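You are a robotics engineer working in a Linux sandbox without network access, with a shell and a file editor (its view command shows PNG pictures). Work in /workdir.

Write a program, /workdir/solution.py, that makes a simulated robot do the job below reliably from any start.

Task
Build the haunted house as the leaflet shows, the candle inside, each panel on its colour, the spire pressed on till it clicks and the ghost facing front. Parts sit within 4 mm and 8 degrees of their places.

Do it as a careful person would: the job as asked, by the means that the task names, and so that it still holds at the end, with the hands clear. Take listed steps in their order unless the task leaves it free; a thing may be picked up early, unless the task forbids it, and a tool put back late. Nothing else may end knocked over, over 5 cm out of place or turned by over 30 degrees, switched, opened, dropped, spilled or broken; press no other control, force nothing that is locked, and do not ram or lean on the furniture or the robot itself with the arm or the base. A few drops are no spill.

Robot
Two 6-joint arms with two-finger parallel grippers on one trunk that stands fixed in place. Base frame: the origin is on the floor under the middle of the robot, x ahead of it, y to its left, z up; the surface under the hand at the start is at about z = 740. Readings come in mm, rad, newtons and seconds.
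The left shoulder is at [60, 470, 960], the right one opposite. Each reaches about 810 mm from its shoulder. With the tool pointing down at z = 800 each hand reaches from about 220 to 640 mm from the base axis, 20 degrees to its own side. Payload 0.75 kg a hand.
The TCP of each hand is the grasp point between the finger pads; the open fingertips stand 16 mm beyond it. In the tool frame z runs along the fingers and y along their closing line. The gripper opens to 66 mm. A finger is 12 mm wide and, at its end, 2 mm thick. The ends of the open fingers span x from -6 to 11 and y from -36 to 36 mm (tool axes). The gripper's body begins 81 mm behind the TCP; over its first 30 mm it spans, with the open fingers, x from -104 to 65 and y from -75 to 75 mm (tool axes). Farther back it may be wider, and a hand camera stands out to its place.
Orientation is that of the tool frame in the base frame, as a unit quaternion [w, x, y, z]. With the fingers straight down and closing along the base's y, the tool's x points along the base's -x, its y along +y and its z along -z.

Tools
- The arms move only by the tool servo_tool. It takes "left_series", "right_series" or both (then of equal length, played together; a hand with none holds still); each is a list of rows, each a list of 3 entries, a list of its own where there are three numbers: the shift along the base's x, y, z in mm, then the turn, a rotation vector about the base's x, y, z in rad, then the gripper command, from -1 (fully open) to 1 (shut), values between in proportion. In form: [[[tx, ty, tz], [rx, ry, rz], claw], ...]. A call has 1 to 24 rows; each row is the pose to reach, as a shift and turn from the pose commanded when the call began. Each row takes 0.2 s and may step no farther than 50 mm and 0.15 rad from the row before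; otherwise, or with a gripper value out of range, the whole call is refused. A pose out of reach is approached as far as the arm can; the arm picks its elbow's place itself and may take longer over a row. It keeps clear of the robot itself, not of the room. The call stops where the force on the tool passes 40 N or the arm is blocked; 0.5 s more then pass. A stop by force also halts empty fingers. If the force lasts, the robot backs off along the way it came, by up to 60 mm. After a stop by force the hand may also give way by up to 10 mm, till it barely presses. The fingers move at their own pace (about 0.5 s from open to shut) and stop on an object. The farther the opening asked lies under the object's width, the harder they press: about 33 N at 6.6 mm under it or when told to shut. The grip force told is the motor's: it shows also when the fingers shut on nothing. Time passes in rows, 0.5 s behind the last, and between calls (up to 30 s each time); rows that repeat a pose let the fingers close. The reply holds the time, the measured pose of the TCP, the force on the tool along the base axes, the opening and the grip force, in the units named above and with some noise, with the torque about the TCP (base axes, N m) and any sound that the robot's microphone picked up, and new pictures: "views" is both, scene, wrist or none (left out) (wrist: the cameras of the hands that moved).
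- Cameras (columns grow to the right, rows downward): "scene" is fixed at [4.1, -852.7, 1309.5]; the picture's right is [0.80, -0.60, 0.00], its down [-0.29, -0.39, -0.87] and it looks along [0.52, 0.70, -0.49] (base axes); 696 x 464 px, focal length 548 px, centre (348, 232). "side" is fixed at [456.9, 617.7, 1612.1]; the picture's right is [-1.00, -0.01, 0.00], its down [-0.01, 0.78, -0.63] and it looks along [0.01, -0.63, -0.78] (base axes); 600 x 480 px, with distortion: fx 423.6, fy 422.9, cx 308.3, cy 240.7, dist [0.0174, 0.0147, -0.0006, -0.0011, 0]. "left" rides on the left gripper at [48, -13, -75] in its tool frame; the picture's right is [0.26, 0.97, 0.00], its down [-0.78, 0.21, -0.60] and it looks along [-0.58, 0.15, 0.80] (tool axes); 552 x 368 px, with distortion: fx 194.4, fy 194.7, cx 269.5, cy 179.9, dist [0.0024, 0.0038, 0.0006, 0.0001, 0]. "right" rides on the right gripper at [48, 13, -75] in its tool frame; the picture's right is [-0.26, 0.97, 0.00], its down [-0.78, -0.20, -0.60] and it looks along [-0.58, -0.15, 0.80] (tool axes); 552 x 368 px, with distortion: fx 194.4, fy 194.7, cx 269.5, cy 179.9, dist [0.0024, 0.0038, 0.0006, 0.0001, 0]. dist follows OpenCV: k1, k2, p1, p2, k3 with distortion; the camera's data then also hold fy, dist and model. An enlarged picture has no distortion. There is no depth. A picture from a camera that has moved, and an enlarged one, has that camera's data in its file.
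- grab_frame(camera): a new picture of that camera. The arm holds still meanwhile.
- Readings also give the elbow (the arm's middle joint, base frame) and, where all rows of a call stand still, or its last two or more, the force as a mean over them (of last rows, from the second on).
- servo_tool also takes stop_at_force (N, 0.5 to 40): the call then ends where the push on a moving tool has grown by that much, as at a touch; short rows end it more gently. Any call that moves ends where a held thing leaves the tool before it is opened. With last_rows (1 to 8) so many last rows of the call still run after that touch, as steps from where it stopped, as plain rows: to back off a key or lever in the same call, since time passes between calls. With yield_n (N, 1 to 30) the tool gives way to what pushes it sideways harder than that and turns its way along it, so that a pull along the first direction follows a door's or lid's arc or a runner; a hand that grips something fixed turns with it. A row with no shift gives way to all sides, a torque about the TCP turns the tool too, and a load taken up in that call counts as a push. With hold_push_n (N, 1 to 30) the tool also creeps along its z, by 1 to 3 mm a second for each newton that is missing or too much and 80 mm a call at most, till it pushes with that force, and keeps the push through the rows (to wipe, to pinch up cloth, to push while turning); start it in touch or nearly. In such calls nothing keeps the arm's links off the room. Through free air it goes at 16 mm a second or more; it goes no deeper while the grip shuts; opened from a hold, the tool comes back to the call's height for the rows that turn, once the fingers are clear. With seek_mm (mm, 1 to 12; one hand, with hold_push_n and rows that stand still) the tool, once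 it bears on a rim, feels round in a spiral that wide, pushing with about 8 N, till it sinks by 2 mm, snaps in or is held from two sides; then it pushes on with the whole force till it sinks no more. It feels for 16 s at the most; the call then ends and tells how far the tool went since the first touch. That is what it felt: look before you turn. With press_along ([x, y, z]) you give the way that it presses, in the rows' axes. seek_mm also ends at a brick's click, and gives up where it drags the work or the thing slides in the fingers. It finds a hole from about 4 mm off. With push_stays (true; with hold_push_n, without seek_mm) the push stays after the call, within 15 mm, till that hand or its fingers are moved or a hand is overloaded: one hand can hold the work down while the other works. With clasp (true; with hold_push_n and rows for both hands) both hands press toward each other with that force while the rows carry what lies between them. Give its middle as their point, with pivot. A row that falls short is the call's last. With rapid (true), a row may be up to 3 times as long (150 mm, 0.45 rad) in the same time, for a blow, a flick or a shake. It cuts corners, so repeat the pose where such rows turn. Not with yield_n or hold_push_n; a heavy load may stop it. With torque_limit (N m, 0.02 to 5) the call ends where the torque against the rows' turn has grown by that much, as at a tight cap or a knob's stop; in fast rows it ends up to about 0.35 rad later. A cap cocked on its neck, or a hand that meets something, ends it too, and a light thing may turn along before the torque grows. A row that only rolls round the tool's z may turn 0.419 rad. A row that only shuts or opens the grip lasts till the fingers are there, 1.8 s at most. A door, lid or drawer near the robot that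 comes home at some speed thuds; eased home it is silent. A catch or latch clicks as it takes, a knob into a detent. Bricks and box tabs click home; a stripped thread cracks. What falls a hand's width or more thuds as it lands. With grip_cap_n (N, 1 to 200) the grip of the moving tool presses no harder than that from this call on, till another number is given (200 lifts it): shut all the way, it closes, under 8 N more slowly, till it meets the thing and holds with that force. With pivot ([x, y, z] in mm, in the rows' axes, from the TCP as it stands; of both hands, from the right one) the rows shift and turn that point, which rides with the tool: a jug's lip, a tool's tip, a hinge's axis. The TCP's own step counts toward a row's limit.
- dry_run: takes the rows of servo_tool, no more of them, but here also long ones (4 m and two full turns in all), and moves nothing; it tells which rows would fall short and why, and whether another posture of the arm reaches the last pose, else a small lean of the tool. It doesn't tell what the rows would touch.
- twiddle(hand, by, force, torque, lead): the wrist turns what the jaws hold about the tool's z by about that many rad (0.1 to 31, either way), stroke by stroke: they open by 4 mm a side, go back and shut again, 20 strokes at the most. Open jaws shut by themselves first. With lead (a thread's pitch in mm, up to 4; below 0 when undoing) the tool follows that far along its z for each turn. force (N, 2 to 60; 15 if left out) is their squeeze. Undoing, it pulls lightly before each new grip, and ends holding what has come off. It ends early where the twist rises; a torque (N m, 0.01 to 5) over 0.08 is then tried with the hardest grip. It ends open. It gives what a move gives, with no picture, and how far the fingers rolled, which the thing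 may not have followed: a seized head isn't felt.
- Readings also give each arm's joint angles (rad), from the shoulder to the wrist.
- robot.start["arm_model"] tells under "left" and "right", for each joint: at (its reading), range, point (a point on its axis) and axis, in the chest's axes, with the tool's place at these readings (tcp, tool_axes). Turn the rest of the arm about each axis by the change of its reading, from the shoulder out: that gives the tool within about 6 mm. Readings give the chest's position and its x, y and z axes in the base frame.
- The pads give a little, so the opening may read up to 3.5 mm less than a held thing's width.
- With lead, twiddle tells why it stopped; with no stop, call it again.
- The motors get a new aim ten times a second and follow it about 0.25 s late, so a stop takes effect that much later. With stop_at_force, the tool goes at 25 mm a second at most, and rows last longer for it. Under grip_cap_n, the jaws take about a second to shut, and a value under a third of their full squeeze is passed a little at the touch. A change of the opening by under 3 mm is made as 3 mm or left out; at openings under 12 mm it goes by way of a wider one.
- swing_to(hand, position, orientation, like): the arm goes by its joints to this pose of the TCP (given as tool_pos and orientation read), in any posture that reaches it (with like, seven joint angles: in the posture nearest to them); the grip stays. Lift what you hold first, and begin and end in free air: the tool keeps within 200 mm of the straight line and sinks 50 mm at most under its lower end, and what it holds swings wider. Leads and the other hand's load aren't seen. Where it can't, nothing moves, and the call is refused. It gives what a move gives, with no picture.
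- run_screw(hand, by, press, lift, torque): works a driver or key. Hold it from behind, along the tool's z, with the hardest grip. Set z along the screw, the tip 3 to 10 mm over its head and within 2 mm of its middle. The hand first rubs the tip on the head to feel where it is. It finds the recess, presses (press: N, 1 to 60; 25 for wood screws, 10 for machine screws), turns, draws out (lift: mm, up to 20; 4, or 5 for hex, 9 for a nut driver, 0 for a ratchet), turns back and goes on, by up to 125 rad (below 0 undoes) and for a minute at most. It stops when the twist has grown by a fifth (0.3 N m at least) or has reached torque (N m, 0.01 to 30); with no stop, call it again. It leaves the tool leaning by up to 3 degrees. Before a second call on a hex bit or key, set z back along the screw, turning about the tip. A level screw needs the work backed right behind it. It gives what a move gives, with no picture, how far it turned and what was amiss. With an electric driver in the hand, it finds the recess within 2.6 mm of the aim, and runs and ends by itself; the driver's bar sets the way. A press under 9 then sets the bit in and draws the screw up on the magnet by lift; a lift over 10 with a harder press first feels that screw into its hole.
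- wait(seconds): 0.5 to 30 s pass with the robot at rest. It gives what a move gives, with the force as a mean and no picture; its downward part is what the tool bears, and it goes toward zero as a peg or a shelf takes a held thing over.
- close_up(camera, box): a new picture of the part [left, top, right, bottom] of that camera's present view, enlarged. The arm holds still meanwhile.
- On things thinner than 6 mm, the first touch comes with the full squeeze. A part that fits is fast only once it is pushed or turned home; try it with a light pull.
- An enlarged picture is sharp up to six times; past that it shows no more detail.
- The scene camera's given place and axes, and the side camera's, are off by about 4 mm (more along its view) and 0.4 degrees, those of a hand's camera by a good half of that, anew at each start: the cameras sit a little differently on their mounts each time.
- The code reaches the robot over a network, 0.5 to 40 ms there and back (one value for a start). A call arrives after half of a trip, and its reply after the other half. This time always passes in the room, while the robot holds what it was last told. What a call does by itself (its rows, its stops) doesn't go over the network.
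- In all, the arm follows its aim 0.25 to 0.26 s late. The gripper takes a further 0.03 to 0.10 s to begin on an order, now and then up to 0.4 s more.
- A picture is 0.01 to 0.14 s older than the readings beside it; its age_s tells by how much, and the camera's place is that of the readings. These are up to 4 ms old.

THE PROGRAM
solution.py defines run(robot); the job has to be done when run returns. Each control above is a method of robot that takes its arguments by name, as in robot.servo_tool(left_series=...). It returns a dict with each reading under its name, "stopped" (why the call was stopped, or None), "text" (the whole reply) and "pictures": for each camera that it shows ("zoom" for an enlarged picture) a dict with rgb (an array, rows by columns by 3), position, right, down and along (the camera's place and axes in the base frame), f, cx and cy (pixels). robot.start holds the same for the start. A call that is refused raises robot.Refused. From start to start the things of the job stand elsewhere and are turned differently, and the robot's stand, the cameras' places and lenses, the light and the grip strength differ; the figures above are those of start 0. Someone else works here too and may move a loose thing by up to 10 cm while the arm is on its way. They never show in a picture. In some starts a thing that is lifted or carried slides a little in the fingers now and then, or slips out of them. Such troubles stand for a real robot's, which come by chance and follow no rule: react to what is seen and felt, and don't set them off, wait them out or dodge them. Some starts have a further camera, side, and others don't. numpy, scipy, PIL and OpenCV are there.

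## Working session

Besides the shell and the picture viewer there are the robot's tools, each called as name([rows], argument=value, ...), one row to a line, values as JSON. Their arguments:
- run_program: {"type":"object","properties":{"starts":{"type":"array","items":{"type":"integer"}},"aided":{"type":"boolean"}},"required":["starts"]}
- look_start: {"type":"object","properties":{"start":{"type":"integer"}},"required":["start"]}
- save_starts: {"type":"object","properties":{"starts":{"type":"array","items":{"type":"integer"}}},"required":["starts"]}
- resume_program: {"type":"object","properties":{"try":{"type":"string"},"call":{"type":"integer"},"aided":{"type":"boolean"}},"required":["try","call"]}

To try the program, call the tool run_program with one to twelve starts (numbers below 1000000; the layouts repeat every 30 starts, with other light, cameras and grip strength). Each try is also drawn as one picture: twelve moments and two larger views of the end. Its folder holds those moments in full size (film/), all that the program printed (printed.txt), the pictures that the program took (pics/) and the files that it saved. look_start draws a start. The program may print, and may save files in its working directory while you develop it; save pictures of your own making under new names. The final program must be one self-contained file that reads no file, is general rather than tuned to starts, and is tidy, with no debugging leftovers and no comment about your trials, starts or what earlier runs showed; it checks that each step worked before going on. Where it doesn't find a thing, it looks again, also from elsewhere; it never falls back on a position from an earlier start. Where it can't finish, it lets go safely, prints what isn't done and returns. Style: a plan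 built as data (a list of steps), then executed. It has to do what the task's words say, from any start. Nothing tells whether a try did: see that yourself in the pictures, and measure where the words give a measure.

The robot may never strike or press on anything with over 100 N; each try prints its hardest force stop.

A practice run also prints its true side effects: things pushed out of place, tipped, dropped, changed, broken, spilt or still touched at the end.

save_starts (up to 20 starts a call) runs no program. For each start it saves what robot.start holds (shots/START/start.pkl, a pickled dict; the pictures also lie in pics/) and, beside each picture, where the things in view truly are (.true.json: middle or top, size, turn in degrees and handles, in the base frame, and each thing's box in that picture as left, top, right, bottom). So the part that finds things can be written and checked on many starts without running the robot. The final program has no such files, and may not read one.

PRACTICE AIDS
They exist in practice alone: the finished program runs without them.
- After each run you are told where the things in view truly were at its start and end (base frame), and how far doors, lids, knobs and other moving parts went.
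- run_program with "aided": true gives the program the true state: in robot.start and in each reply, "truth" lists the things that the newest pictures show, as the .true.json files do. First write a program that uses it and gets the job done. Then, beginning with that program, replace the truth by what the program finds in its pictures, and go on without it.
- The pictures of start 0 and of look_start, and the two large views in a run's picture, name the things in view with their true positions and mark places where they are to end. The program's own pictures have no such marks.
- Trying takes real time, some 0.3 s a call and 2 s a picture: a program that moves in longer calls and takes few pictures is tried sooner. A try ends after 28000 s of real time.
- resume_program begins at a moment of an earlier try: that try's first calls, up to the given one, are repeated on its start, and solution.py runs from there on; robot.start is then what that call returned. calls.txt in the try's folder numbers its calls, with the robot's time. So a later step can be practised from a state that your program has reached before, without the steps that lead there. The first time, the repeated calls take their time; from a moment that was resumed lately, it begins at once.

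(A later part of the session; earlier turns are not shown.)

View /workdir/v/a.png

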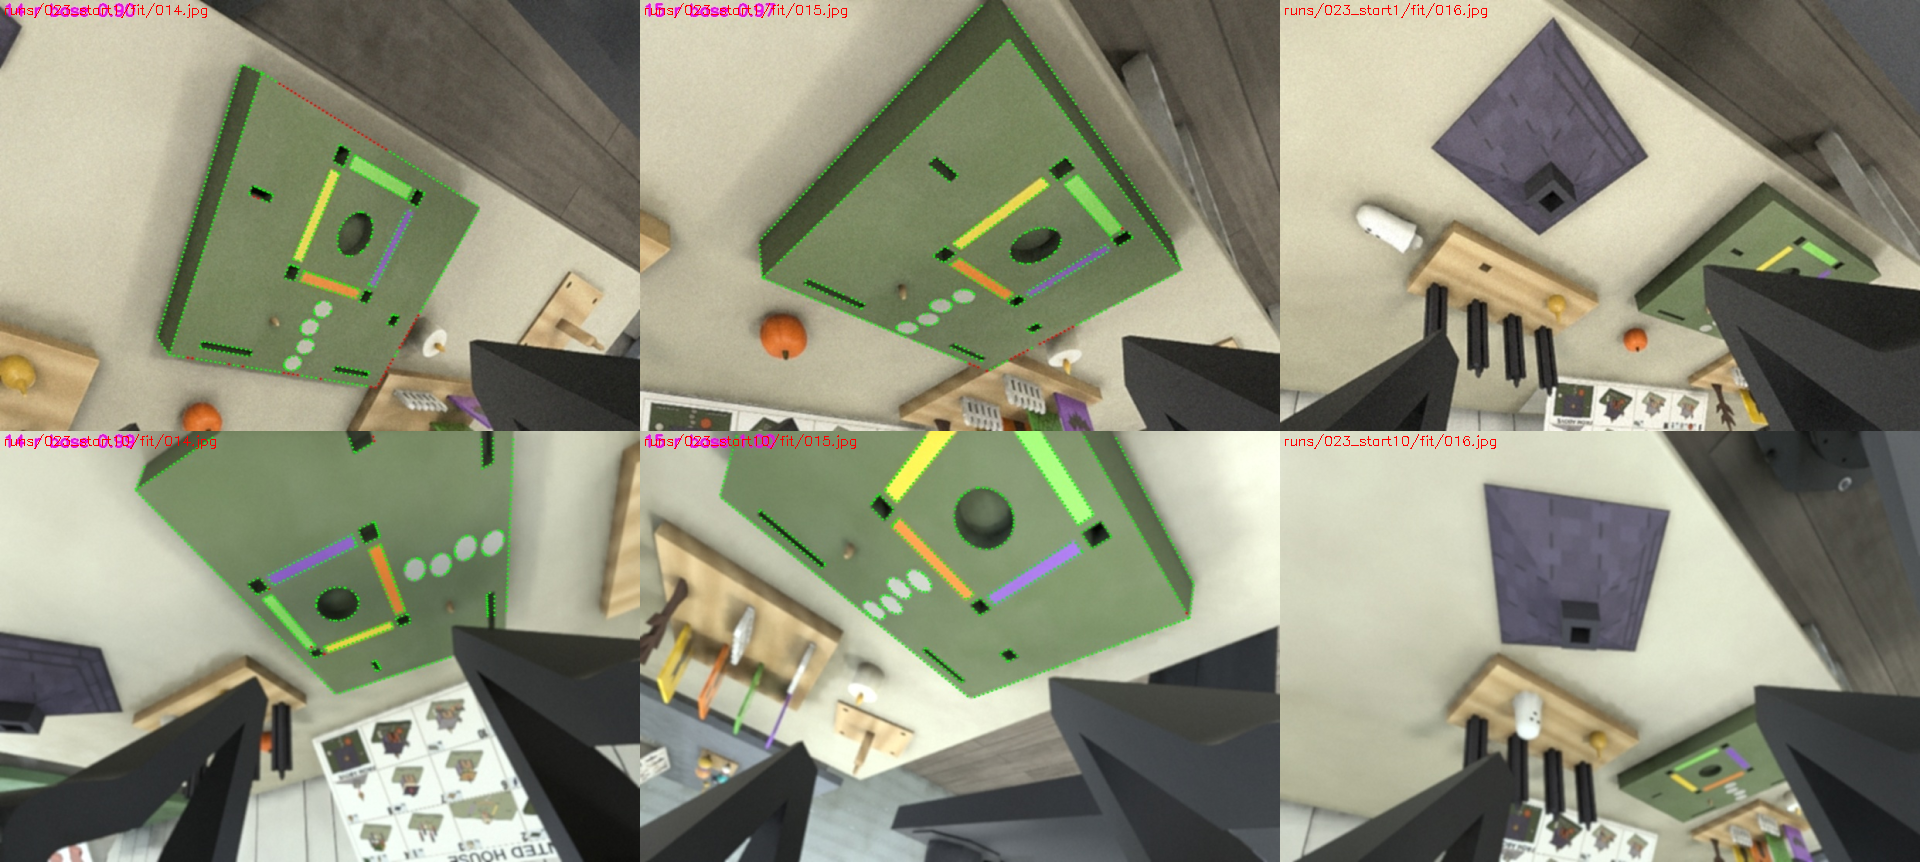

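```bash
cd /workdir && wc -l src/*.py && cat src/a_math.py src/b_models.py
```

```text
   233 src/a_math.py
   201 src/b_models.py
   369 src/c_world.py
   257 src/d_see.py
   126 src/e_scene.py
   184 src/f_move.py
   321 src/g_find.py
   250 src/h_route.py
   243 src/i_handle.py
   187 src/j_build.py
    39 src/z_plan.py
  2410 total
"""Builds the haunted house kit with two soft arms and their hand cameras.

Every thing is modelled as convex solids. Their outlines are fitted to the hand cameras' pictures,
and one Kalman filter holds the things' poses together with the arms' calibration. The job itself
is the list PLAN at the end of this file. Lengths are in mm, angles in rad unless named degrees.
"""
import functools
import heapq
import itertools
from dataclasses import dataclass

import cv2
import numpy as np
from scipy.spatial import ConvexHull
from scipy.spatial.transform import Rotation

DEG = np.pi / 180
UP = np.array([0.0, 0.0, 1.0])


class Trouble(Exception):
    """A step did not work out."""


class Stuck(Exception):
    """The job cannot go on."""


class Lost(Trouble):
    """A thing is not where it is believed to be."""

    def __init__(self, thing):
        super().__init__(f'the {thing.name} is not where it was')
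        self.thing = thing


# ---------------------------------------------------------------- poses

def rot_x(a):
    c, s = np.cos(a), np.sin(a)
    return np.array([[1, 0, 0], [0, c, -s], [0, s, c]])


def rot_y(a):
    c, s = np.cos(a), np.sin(a)
    return np.array([[c, 0, s], [0, 1, 0], [-s, 0, c]])


def rot_z(a):
    c, s = np.cos(a), np.sin(a)
    return np.array([[c, -s, 0], [s, c, 0], [0, 0, 1]])


def rotation(vector):
    return cv2.Rodrigues(np.asarray(vector, float))[0]


def rotvec(R):
    return Rotation.from_matrix(R).as_rotvec()


def pose(p=(0, 0, 0), R=np.eye(3)):
    T = np.eye(4)
    T[:3, :3], T[:3, 3] = R, p
    return T


def flat_pose(x, y, z, yaw=0.0):
    return pose((x, y, z), rot_z(yaw))


def flat_poses(places, yaws):
    T = np.tile(np.eye(4), (len(places), 1, 1))
    T[:, :3, 3] = places
    T[:, 0, 0] = T[:, 1, 1] = np.cos(yaws)
    T[:, 1, 0], T[:, 0, 1] = np.sin(yaws), -np.sin(yaws)
    return T


def inverse(T):
    return pose(-T[:3, :3].T @ T[:3, 3], T[:3, :3].T)


def apply(T, points):
    return np.asarray(points) @ T[:3, :3].T + T[:3, 3]


def raised(T, height):
    return pose(height * UP) @ T


def yaw_of(T):
    return np.arctan2(T[1, 0], T[0, 0])


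def from_twist(x):
    return pose(x[:3], rotation(x[3:]))


def to_twist(T):
    return np.r_[T[:3, 3], rotvec(T[:3, :3])]


def gap(A, B):
    """The shift and the turn from pose A to pose B, in the axes they are given in."""
    return np.r_[B[:3, 3] - A[:3, 3], rotvec(B[:3, :3] @ A[:3, :3].T)]


def between(A, B, share):
    x = gap(A, B) * share
    return pose(A[:3, 3] + x[:3], rotation(x[3:]) @ A[:3, :3])


def adjoint(T):
    """Maps a twist in the frame T to the frame that T is given in."""
    A = np.zeros((6, 6))
    A[:3, :3] = A[3:, 3:] = T[:3, :3]
    A[:3, 3:] = np.cross(T[:3, 3], T[:3, :3].T).T
    return A


def unit(v):
    return v / (np.linalg.norm(v, axis=-1, keepdims=True) + 1e-12)


def norm(v):
    return float(np.linalg.norm(v))


def spread(shift, lift, tilt, turn):
    """Standard deviations of a pose: sideways and upward in mm, tilt and turn in degrees."""
    return np.array([shift, shift, lift, tilt * DEG, tilt * DEG, turn * DEG])


def tool_axes(heading, tilt):
    """The tool pointing down, then tilted so that its fingers lean towards the heading."""
    return rot_z(heading) @ rot_y(np.pi - tilt)


# ---------------------------------------------------------------- solids

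BLACK_LEVEL = 14.0


def log_colour(rgb):
    return np.log(np.asarray(rgb, float) + BLACK_LEVEL)


class Solid:
    """A convex piece of a thing, with its colour; without one it only hides and obstructs."""

    def __init__(self, points, colour=None, sharp=True):
        points = np.asarray(points, float)
        hull = ConvexHull(points)
        faces = hull.equations
        self.planes = faces[np.unique(faces.round(5), axis=0, return_index=True)[1]]
        self.corners = points[hull.vertices]
        self.middle, self.half = (self.corners.min(0) + self.corners.max(0)) / 2, np.ptp(self.corners, axis=0) / 2
        self.radius = np.linalg.norm(self.corners - self.middle, axis=1).max()
        self.colour = None if colour is None else log_colour(colour)
        self.sharp = sharp
        ends, normals = [], []
        for i, triangle in enumerate(hull.simplices):
            for k, j in enumerate(hull.neighbors[i]):
                if j > i and faces[i, :3] @ faces[j, :3] < 0.99999:
                    a, b = points[np.delete(triangle, k)]
                    marks = np.linspace(a, b, int(norm(b - a) / 15) + 2)
                    ends += zip(marks, marks[1:])
                    normals += [faces[[i, j], :3]] * (len(marks) - 1)
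        self.ends, self.normals = np.array(ends), np.array(normals)
        self.triangles, self.triangle_normals = points[hull.simplices], faces[:, :3]

    def distance(self, points):
        """How far the points lie outside at the least; negative inside."""
        return (points @ self.planes[:, :3].T + self.planes[:, 3]).max(-1)

    def ridges(self, spacing):
        """The corners, and points along the sharp edges."""
        sharp = (self.normals[:, 0] * self.normals[:, 1]).sum(1) < 0.85
        return np.concatenate([self.corners] + [np.linspace(a, b, int(norm(b - a) / spacing) + 2) for a, b in self.ends[sharp]])

    def hit(self, eye, rays):
        """The distance along each ray to this solid (inf for a miss), and the normal there."""
        slope = rays @ self.planes[:, :3].T
        reach = -(self.planes[:, :3] @ eye + self.planes[:, 3]) / np.where(slope == 0, 1e-12, slope)
        entries = np.where(slope < 0, reach, -np.inf)
        enter, leave = entries.max(1), np.where(slope >= 0, reach, np.inf).min(1)
        return (np.where((enter < leave) & (leave > 0), np.maximum(enter, 0), np.inf),
                self.planes[entries.argmax(1), :3])


def block(size, z0, z1, colour=None, at=(0, 0), sharp=True):
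    return loft([(z0, *size), (z1, *size)], colour, at, sharp)


def loft(sections, colour=None, at=(0, 0), sharp=True):
    """The hull of rectangles (z, length, width)."""
    return Solid([(at[0] + i * a / 2, at[1] + j * b / 2, z)
                  for z, a, b in sections for i in (-1, 1) for j in (-1, 1)], colour, sharp)


def lathe(rings, colour=None, at=(0, 0), squash=1.0, sides=24, sharp=True):
    """The hull of circles (z, radius)."""
    turns = np.arange(sides) * 2 * np.pi / sides
    grow = 2 / (1 + np.cos(np.pi / sides))
    return Solid([(at[0] + r * grow * np.cos(t), at[1] + squash * r * grow * np.sin(t), z)
                  for z, r in rings for t in turns], colour, sharp)


def slab(outline, thickness, colour=None, y=0.0, sharp=True):
    """An upright board with this outline (x, z)."""
    return Solid([(x, y + j * thickness / 2, z) for x, z in outline for j in (-1, 1)], colour, sharp)


def skin(solids, spacing):
    """Points spread over the outside of the solids, with their normals and their solids' numbers."""
    points, normals, owners = [], [], []
    random = np.random.default_rng(0)
    for k, solid in enumerate(solids):
        a, b, c = solid.triangles.transpose(1, 0, 2)
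        area = np.linalg.norm(np.cross(b - a, c - a), axis=1) / 2
        count = max(4, int(area.sum() / spacing ** 2))
        pick = np.searchsorted(area.cumsum(), (np.arange(count) + 0.5) / count * area.sum())
        weights = random.dirichlet(np.ones(3), count)
        p, n = np.einsum('ij,ijk->ik', weights, solid.triangles[pick]), solid.triangle_normals[pick]
        outside = np.ones(count, bool)
        for other in solids:
            if other is not solid:
                outside &= other.distance(p + 0.01 * n) > 0
        points.append(p[outside])
        normals.append(n[outside])
        owners.append(np.full(outside.sum(), k))
    return np.concatenate(points), np.concatenate(normals), np.concatenate(owners)


# ---------------------------------------------------------------- the kit

TABLE_Z, BOARD_Z, LAWN_Z = 740.0, 760.0, 772.0
TABLE = (185, 176, 145)
LAWN, HOLE, STONE, WOOD = (112, 121, 82), (32, 33, 23), (192, 185, 162), (192, 161, 110)
ORANGE, GREEN, YELLOW, PURPLE = (232, 133, 48), (125, 185, 78), (238, 203, 55), (155, 106, 175)
BLACK, SLATE, BARK, WHITE = (62, 59, 55), (86, 79, 86), (106, 82, 64), (215, 210, 190)
GOLD, RIND, WAX, FLAME = (223, 174, 70), (235, 115, 42), (226, 220, 189), (255, 205, 90)


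@dataclass(eq=False)
class Model:
    """A thing's shape, with z up from the plane that it sits on when it is in its place."""
    solids: list
    turns: int = 1          # in how many turns about z it looks the same; 0 if it is round
    entry: float = 0.0      # how far it goes down from the first touch until it sits
    grasps: list = ()       # more of them follow from its turns
    leans: tuple = (0,)     # by how many degrees about its x it is tipped when it rests on a flat top
    stands: bool = False    # whether it can be set down on the way
    bother: float = 3.5     # what it costs to change hands or grasps on the way
    snap: float = 0.0       # how much of its way down it has to be pressed

    def __post_init__(self):
        self.corners = np.concatenate([solid.corners for solid in self.solids])
        self.low, self.high = self.corners.min(0), self.corners.max(0)
        self.middle = (self.low + self.high) / 2
        self.radius = np.linalg.norm(self.corners - self.middle, axis=1).max()

    def cloud(self):
        cloud = np.concatenate([skin(self.solids, 7)[0]] + [solid.ridges(3.5) for solid in self.solids])
        return cloud[np.unique(np.round(cloud / 3), axis=0, return_index=True)[1]]

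    def rests(self):
        """Its poses at rest on the plane z = 0, with its middle over the origin."""
        turned = [pose(R=rot_x(lean * DEG)) @ pose(-self.middle) for lean in self.leans]
        return [raised(T, -apply(T, self.corners)[:, 2].min()) for T in turned]

    def alike(self, T, if_round=18):
        """The poses in which it looks as it does in this one."""
        count = self.turns or if_round
        return np.array([T @ flat_pose(0, 0, 0, 2 * np.pi * k / count) for k in range(count)])


@dataclass(eq=False)
class Grasp:
    pose: np.ndarray        # of the tool, in the thing's frame
    width: float
    cost: float


def grasps(spots, width, tilts=range(-70, 71, 10), headings=(0,), cost=0.0, short=0.0):
    """Grasps with the pads on these spots (x, z), or some mm short; the fingers close level and across the heading."""
    found = []
    for (x, z), heading, tilt in itertools.product(spots, headings, tilts):
        R = tool_axes(heading * DEG, tilt * DEG)
        found.append(Grasp(pose(np.array([x, 0, z]) - R @ (PAD + short * UP), R), width, cost + 0.3 * (tilt < -5)))
    return found


PAD = np.array([2.5, 0.0, 7.0])


def tenon(length, width, depth, colour, chamfer=2.0):
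    return loft([(-depth, length - 2 * chamfer, width - 2 * chamfer), (3 - depth, length, width), (0, length, width)], colour)


def holes(size, places, z=0.0):
    return [block(size, z - 1, z + 0.02, HOLE, at) for at in places]


def base_model():
    solids = [block((280, 220), -32, 0, LAWN), lathe([(-1, 19.8), (0.02, 19.8)], (57, 61, 42), (0, 40), sides=32),
              lathe([(0, 3), (7, 3), (11, 1.5)], (173, 150, 100), (-50, -56), sides=12, sharp=False)]
    solids += holes((12.8, 12.8), [(-50, -10), (50, -10), (-50, 90), (50, 90), (106, -25.6)])
    solids += holes((20.8, 6.8), [(-108, 40)]) + holes((56.8, 6.8), [(-85, -95), (85, -95)])
    solids += [block((76, 10), -1, 0.3, ORANGE, (0, -10)), block((76, 10), -1, 0.3, GREEN, (0, 90)),
               block((10, 76), -1, 0.3, YELLOW, (-50, 40)), block((10, 76), -1, 0.3, PURPLE, (50, 40))]
    solids += [lathe([(-1, 11), (0.3, 11)], STONE, at, squash=8.5 / 11)
               for at in ((3, -34.5), (-3, -55.5), (3, -76.5), (-3, -97.5))]
    return Model(solids)


def candle_model():
    return Model([lathe([(0, 17), (2, 19), (34.5, 19), (36, 17.5)], WAX, sides=32),
                  lathe([(36, 2.1), (42, 4.2), (50, 2.4), (55, 0.4)], FLAME, sides=12)],
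                 0, 14, grasps([(0, 28)], 38), stands=True)


def post_model():
    return Model([block((20, 20), 0, 100, BLACK), tenon(12, 12, 13, BLACK),
                  lathe([(100, 4), (106, 4), (113, 1.9)], BLACK, sides=16)],
                 4, 13, grasps([(0, 76)], 20) + grasps([(0, 88)], 20, cost=0.6)
                 + grasps([(0, 55)], 20, (-70, -55, -40, 40, 55, 70), cost=0.6, short=5), (0, 90), bother=6)


def panel_model(colour):
    return Model([loft([(0, 85, 2), (3, 89, 4), (99, 89, 4)], colour)],
                 2, 100, grasps([(0, 83)], 4) + grasps([(-16, 85), (16, 85)], 4, cost=0.2) + grasps([(-35, 85), (35, 85)], 4, cost=1), bother=8)


def ceiling_model():
    solids = [block((130, 130), 0, 6, WOOD), loft([(6, 16, 16), (63, 16, 16), (69, 10.2, 10.2)], WOOD),
              lathe([(69, 3.9), (83, 3.9), (88, 2)], WOOD, sides=16)]
    solids += [lathe([(5, 5), (6.02, 5)], (95, 80, 60), (x, y), sides=16) for x in (-50, 50) for y in (-50, 50)]
    return Model(solids, 4, 13, grasps([(0, 42)], 16), bother=15)


def roof_model():
    return Model([loft([(0, 148, 148), (46, 32, 32)], SLATE), block((32, 32), 46, 70, BLACK)] + holes((16.8, 16.8), [(0, 0)], 70),
                 4, 82, grasps([(0, 59)], 32), bother=15)


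def spire_model():
    return Model([lathe([(0, 11.7), (14.5, 12), (18, 9.5), (22.5, 3.7)], GOLD), lathe([(22.5, 3.7), (40, 1.2)], GOLD, sides=12)],
                 0, 13, grasps([(0, 15.5)], 24), stands=True, snap=4)


def pumpkin_model():
    body = [(0, 12), (1.5, 15), (7, 18.7), (13, 20.3), (20, 20.3), (27, 18.7), (31.5, 15), (33, 11)]
    return Model([lathe(body, RIND), lathe([(33, 2.9), (40, 2)], (60, 65, 35), sides=8)],
                 0, 12, grasps([(0, 17)], 41), stands=True)


FACE = np.array([(-4.5, -13.5, 39.3), (4.5, -13.5, 39.3), (0, -14.4, 29.2)])


def ghost_model(faced):
    """With its face, its wavy hem and its square foot, or round while it is not known where the face is."""
    solids = [lathe([(12, 15.2), (35, 14), (42, 13.2), (48, 11.2), (52.5, 6.6), (54.3, 2.5)], WHITE)]
    if faced:
        fold = np.r_[lathe([(0, 16.1), (14, 15)]).corners, [(17.9, 0, 0), (-17.9, 0, 0)]]
        solids += [Solid(fold @ rot_z(k * np.pi / 4), WHITE) for k in range(4)] + [block((12, 12), -12, 0, WHITE, sharp=False)]
        solids += [Solid(apply(pose(at, rot_x(np.pi / 2)), lathe([(-0.4, r), (0.4, r)], sides=12).corners), HOLE)
                   for at, r in zip(FACE, (1.9, 1.9, 2.3))]
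    else:
        solids += [lathe([(0, 17), (14, 15)], WHITE, sharp=False), lathe([(-12, 5), (0, 7)], WHITE, sides=12, sharp=False)]
    headings = range(0, 360, 15) if faced else (0,)
    return Model(solids, int(faced), 12, grasps([(0, 30)], 28, range(-105, 106, 15), headings, short=3), (0, 97), stands=True, bother=5)


def tree_model():
    outlines = [[(-15.8, 0), (15.8, 0), (7, 20.5), (-7, 20.5)], [(-7, 20.5), (7, 20.5), (4.3, 80), (-4.3, 80)],
                [(-4.3, 80), (4.3, 80), (0, 115)]]
    for branch in ([(5.9, 44.5), (18.6, 52), (26.7, 71.5), (5.4, 55)], [(4.8, 69.5), (14.5, 76.5), (20.3, 96), (4.3, 80)]):
        outlines += [branch, [(-x, z) for x, z in branch]]
    return Model([slab(outline, 6, BARK) for outline in outlines] + [tenon(20, 6, 13, BARK, 1.5)], 2, 13,
                 grasps([(0, 52), (0, 75)], 6) + grasps([(-11, 84), (11, 84)], 6, cost=0.5)
                 + grasps([(0, 30)], 6, (-60, -50, -40, 40, 50, 60, 70), cost=0.3))


def fence_model():
    solids = [block((80, 6), 0, 4.5, WHITE), block((80, 6), 20.5, 25.5, WHITE), tenon(56, 6, 13, WHITE, 1.5)]
    solids += [loft([(0, 8.2, 5.8), (33.7, 8.2, 5.8), (40, 0.4, 5.8)], WHITE, (x, 0)) for x in (np.arange(6) - 2.5) * 14.05]
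    return Model(solids, 2, 13, grasps([(0, 23)], 6) + grasps([(-28, 23), (28, 23)], 6, cost=0.4))


def post_rack_model():
    return Model([block((230, 120), -20, 0, WOOD, (0, -35))] + holes((12.8, 12.8), [(x, 0) for x in (-87, -29, 29, 87)] + [(57, -67)]))


def panel_rack_model():
    return Model([block((248, 190), -20, 0, WOOD)] + holes((89.8, 4.8), [(-62, y) for y in (-72, -24, 24, 72)])
                 + holes((56.8, 6.8), [(62, -72), (62, 0)]) + holes((20.8, 6.8), [(62, 72)]))


def kit():
    post, fence = post_model(), fence_model()
    return {'base': base_model(), 'post rack': post_rack_model(), 'panel rack': panel_rack_model(),
            'post 1': post, 'post 2': post, 'post 3': post, 'post 4': post, 'fence 1': fence, 'fence 2': fence,
            'yellow panel': panel_model(YELLOW), 'green panel': panel_model(GREEN),
            'orange panel': panel_model(ORANGE), 'purple panel': panel_model(PURPLE),
            'roof': roof_model(), 'ceiling': ceiling_model(), 'tree': tree_model(), 'spire': spire_model(),
            'pumpkin': pumpkin_model(), 'candle': candle_model(), 'ghost': ghost_model(False)}


RACKED = {
    'post rack': {**{f'post {k + 1}': (58 * k - 87, 0, 0) for k in range(4)}, 'spire': (-56, -68, 0)},
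    'panel rack': {'purple panel': (-62, -72, -14), 'green panel': (-62, -24, -14), 'orange panel': (-62, 24, -14),
                   'yellow panel': (-62, 72, -14), 'fence 1': (62, -72, 0), 'fence 2': (62, 0, 0), 'tree': (62, 72, 0)}}
SPARE_HOLE = (57, -67, 0)


@functools.lru_cache(None)
def fingers_model(opening):
    sections = ((17, (-3, 8.5), 2), (-42, (-25, 30), 22), (-77, (-20, 24), 25))
    return Model([Solid([(x, side * (opening / 2 + y), z) for z, xs, thickness in sections for x in xs for y in (0, thickness)])
                  for side in (-1, 1)])


@functools.lru_cache(None)
def hand_model(opening):
    boxes = [((-23, 16), (-76, 76), (-77, -96)), ((38, 66), (-26, 26), (-64, -91)),
             ((-105, -25), (-24, 24), (-93, -136)), ((-33, 33), (-33, 33), (-96, -230))]
    return Model(fingers_model(opening).solids + [Solid(list(itertools.product(*box))) for box in boxes])


FOREARM = Model([block((60, 60), 0, 300)])
```

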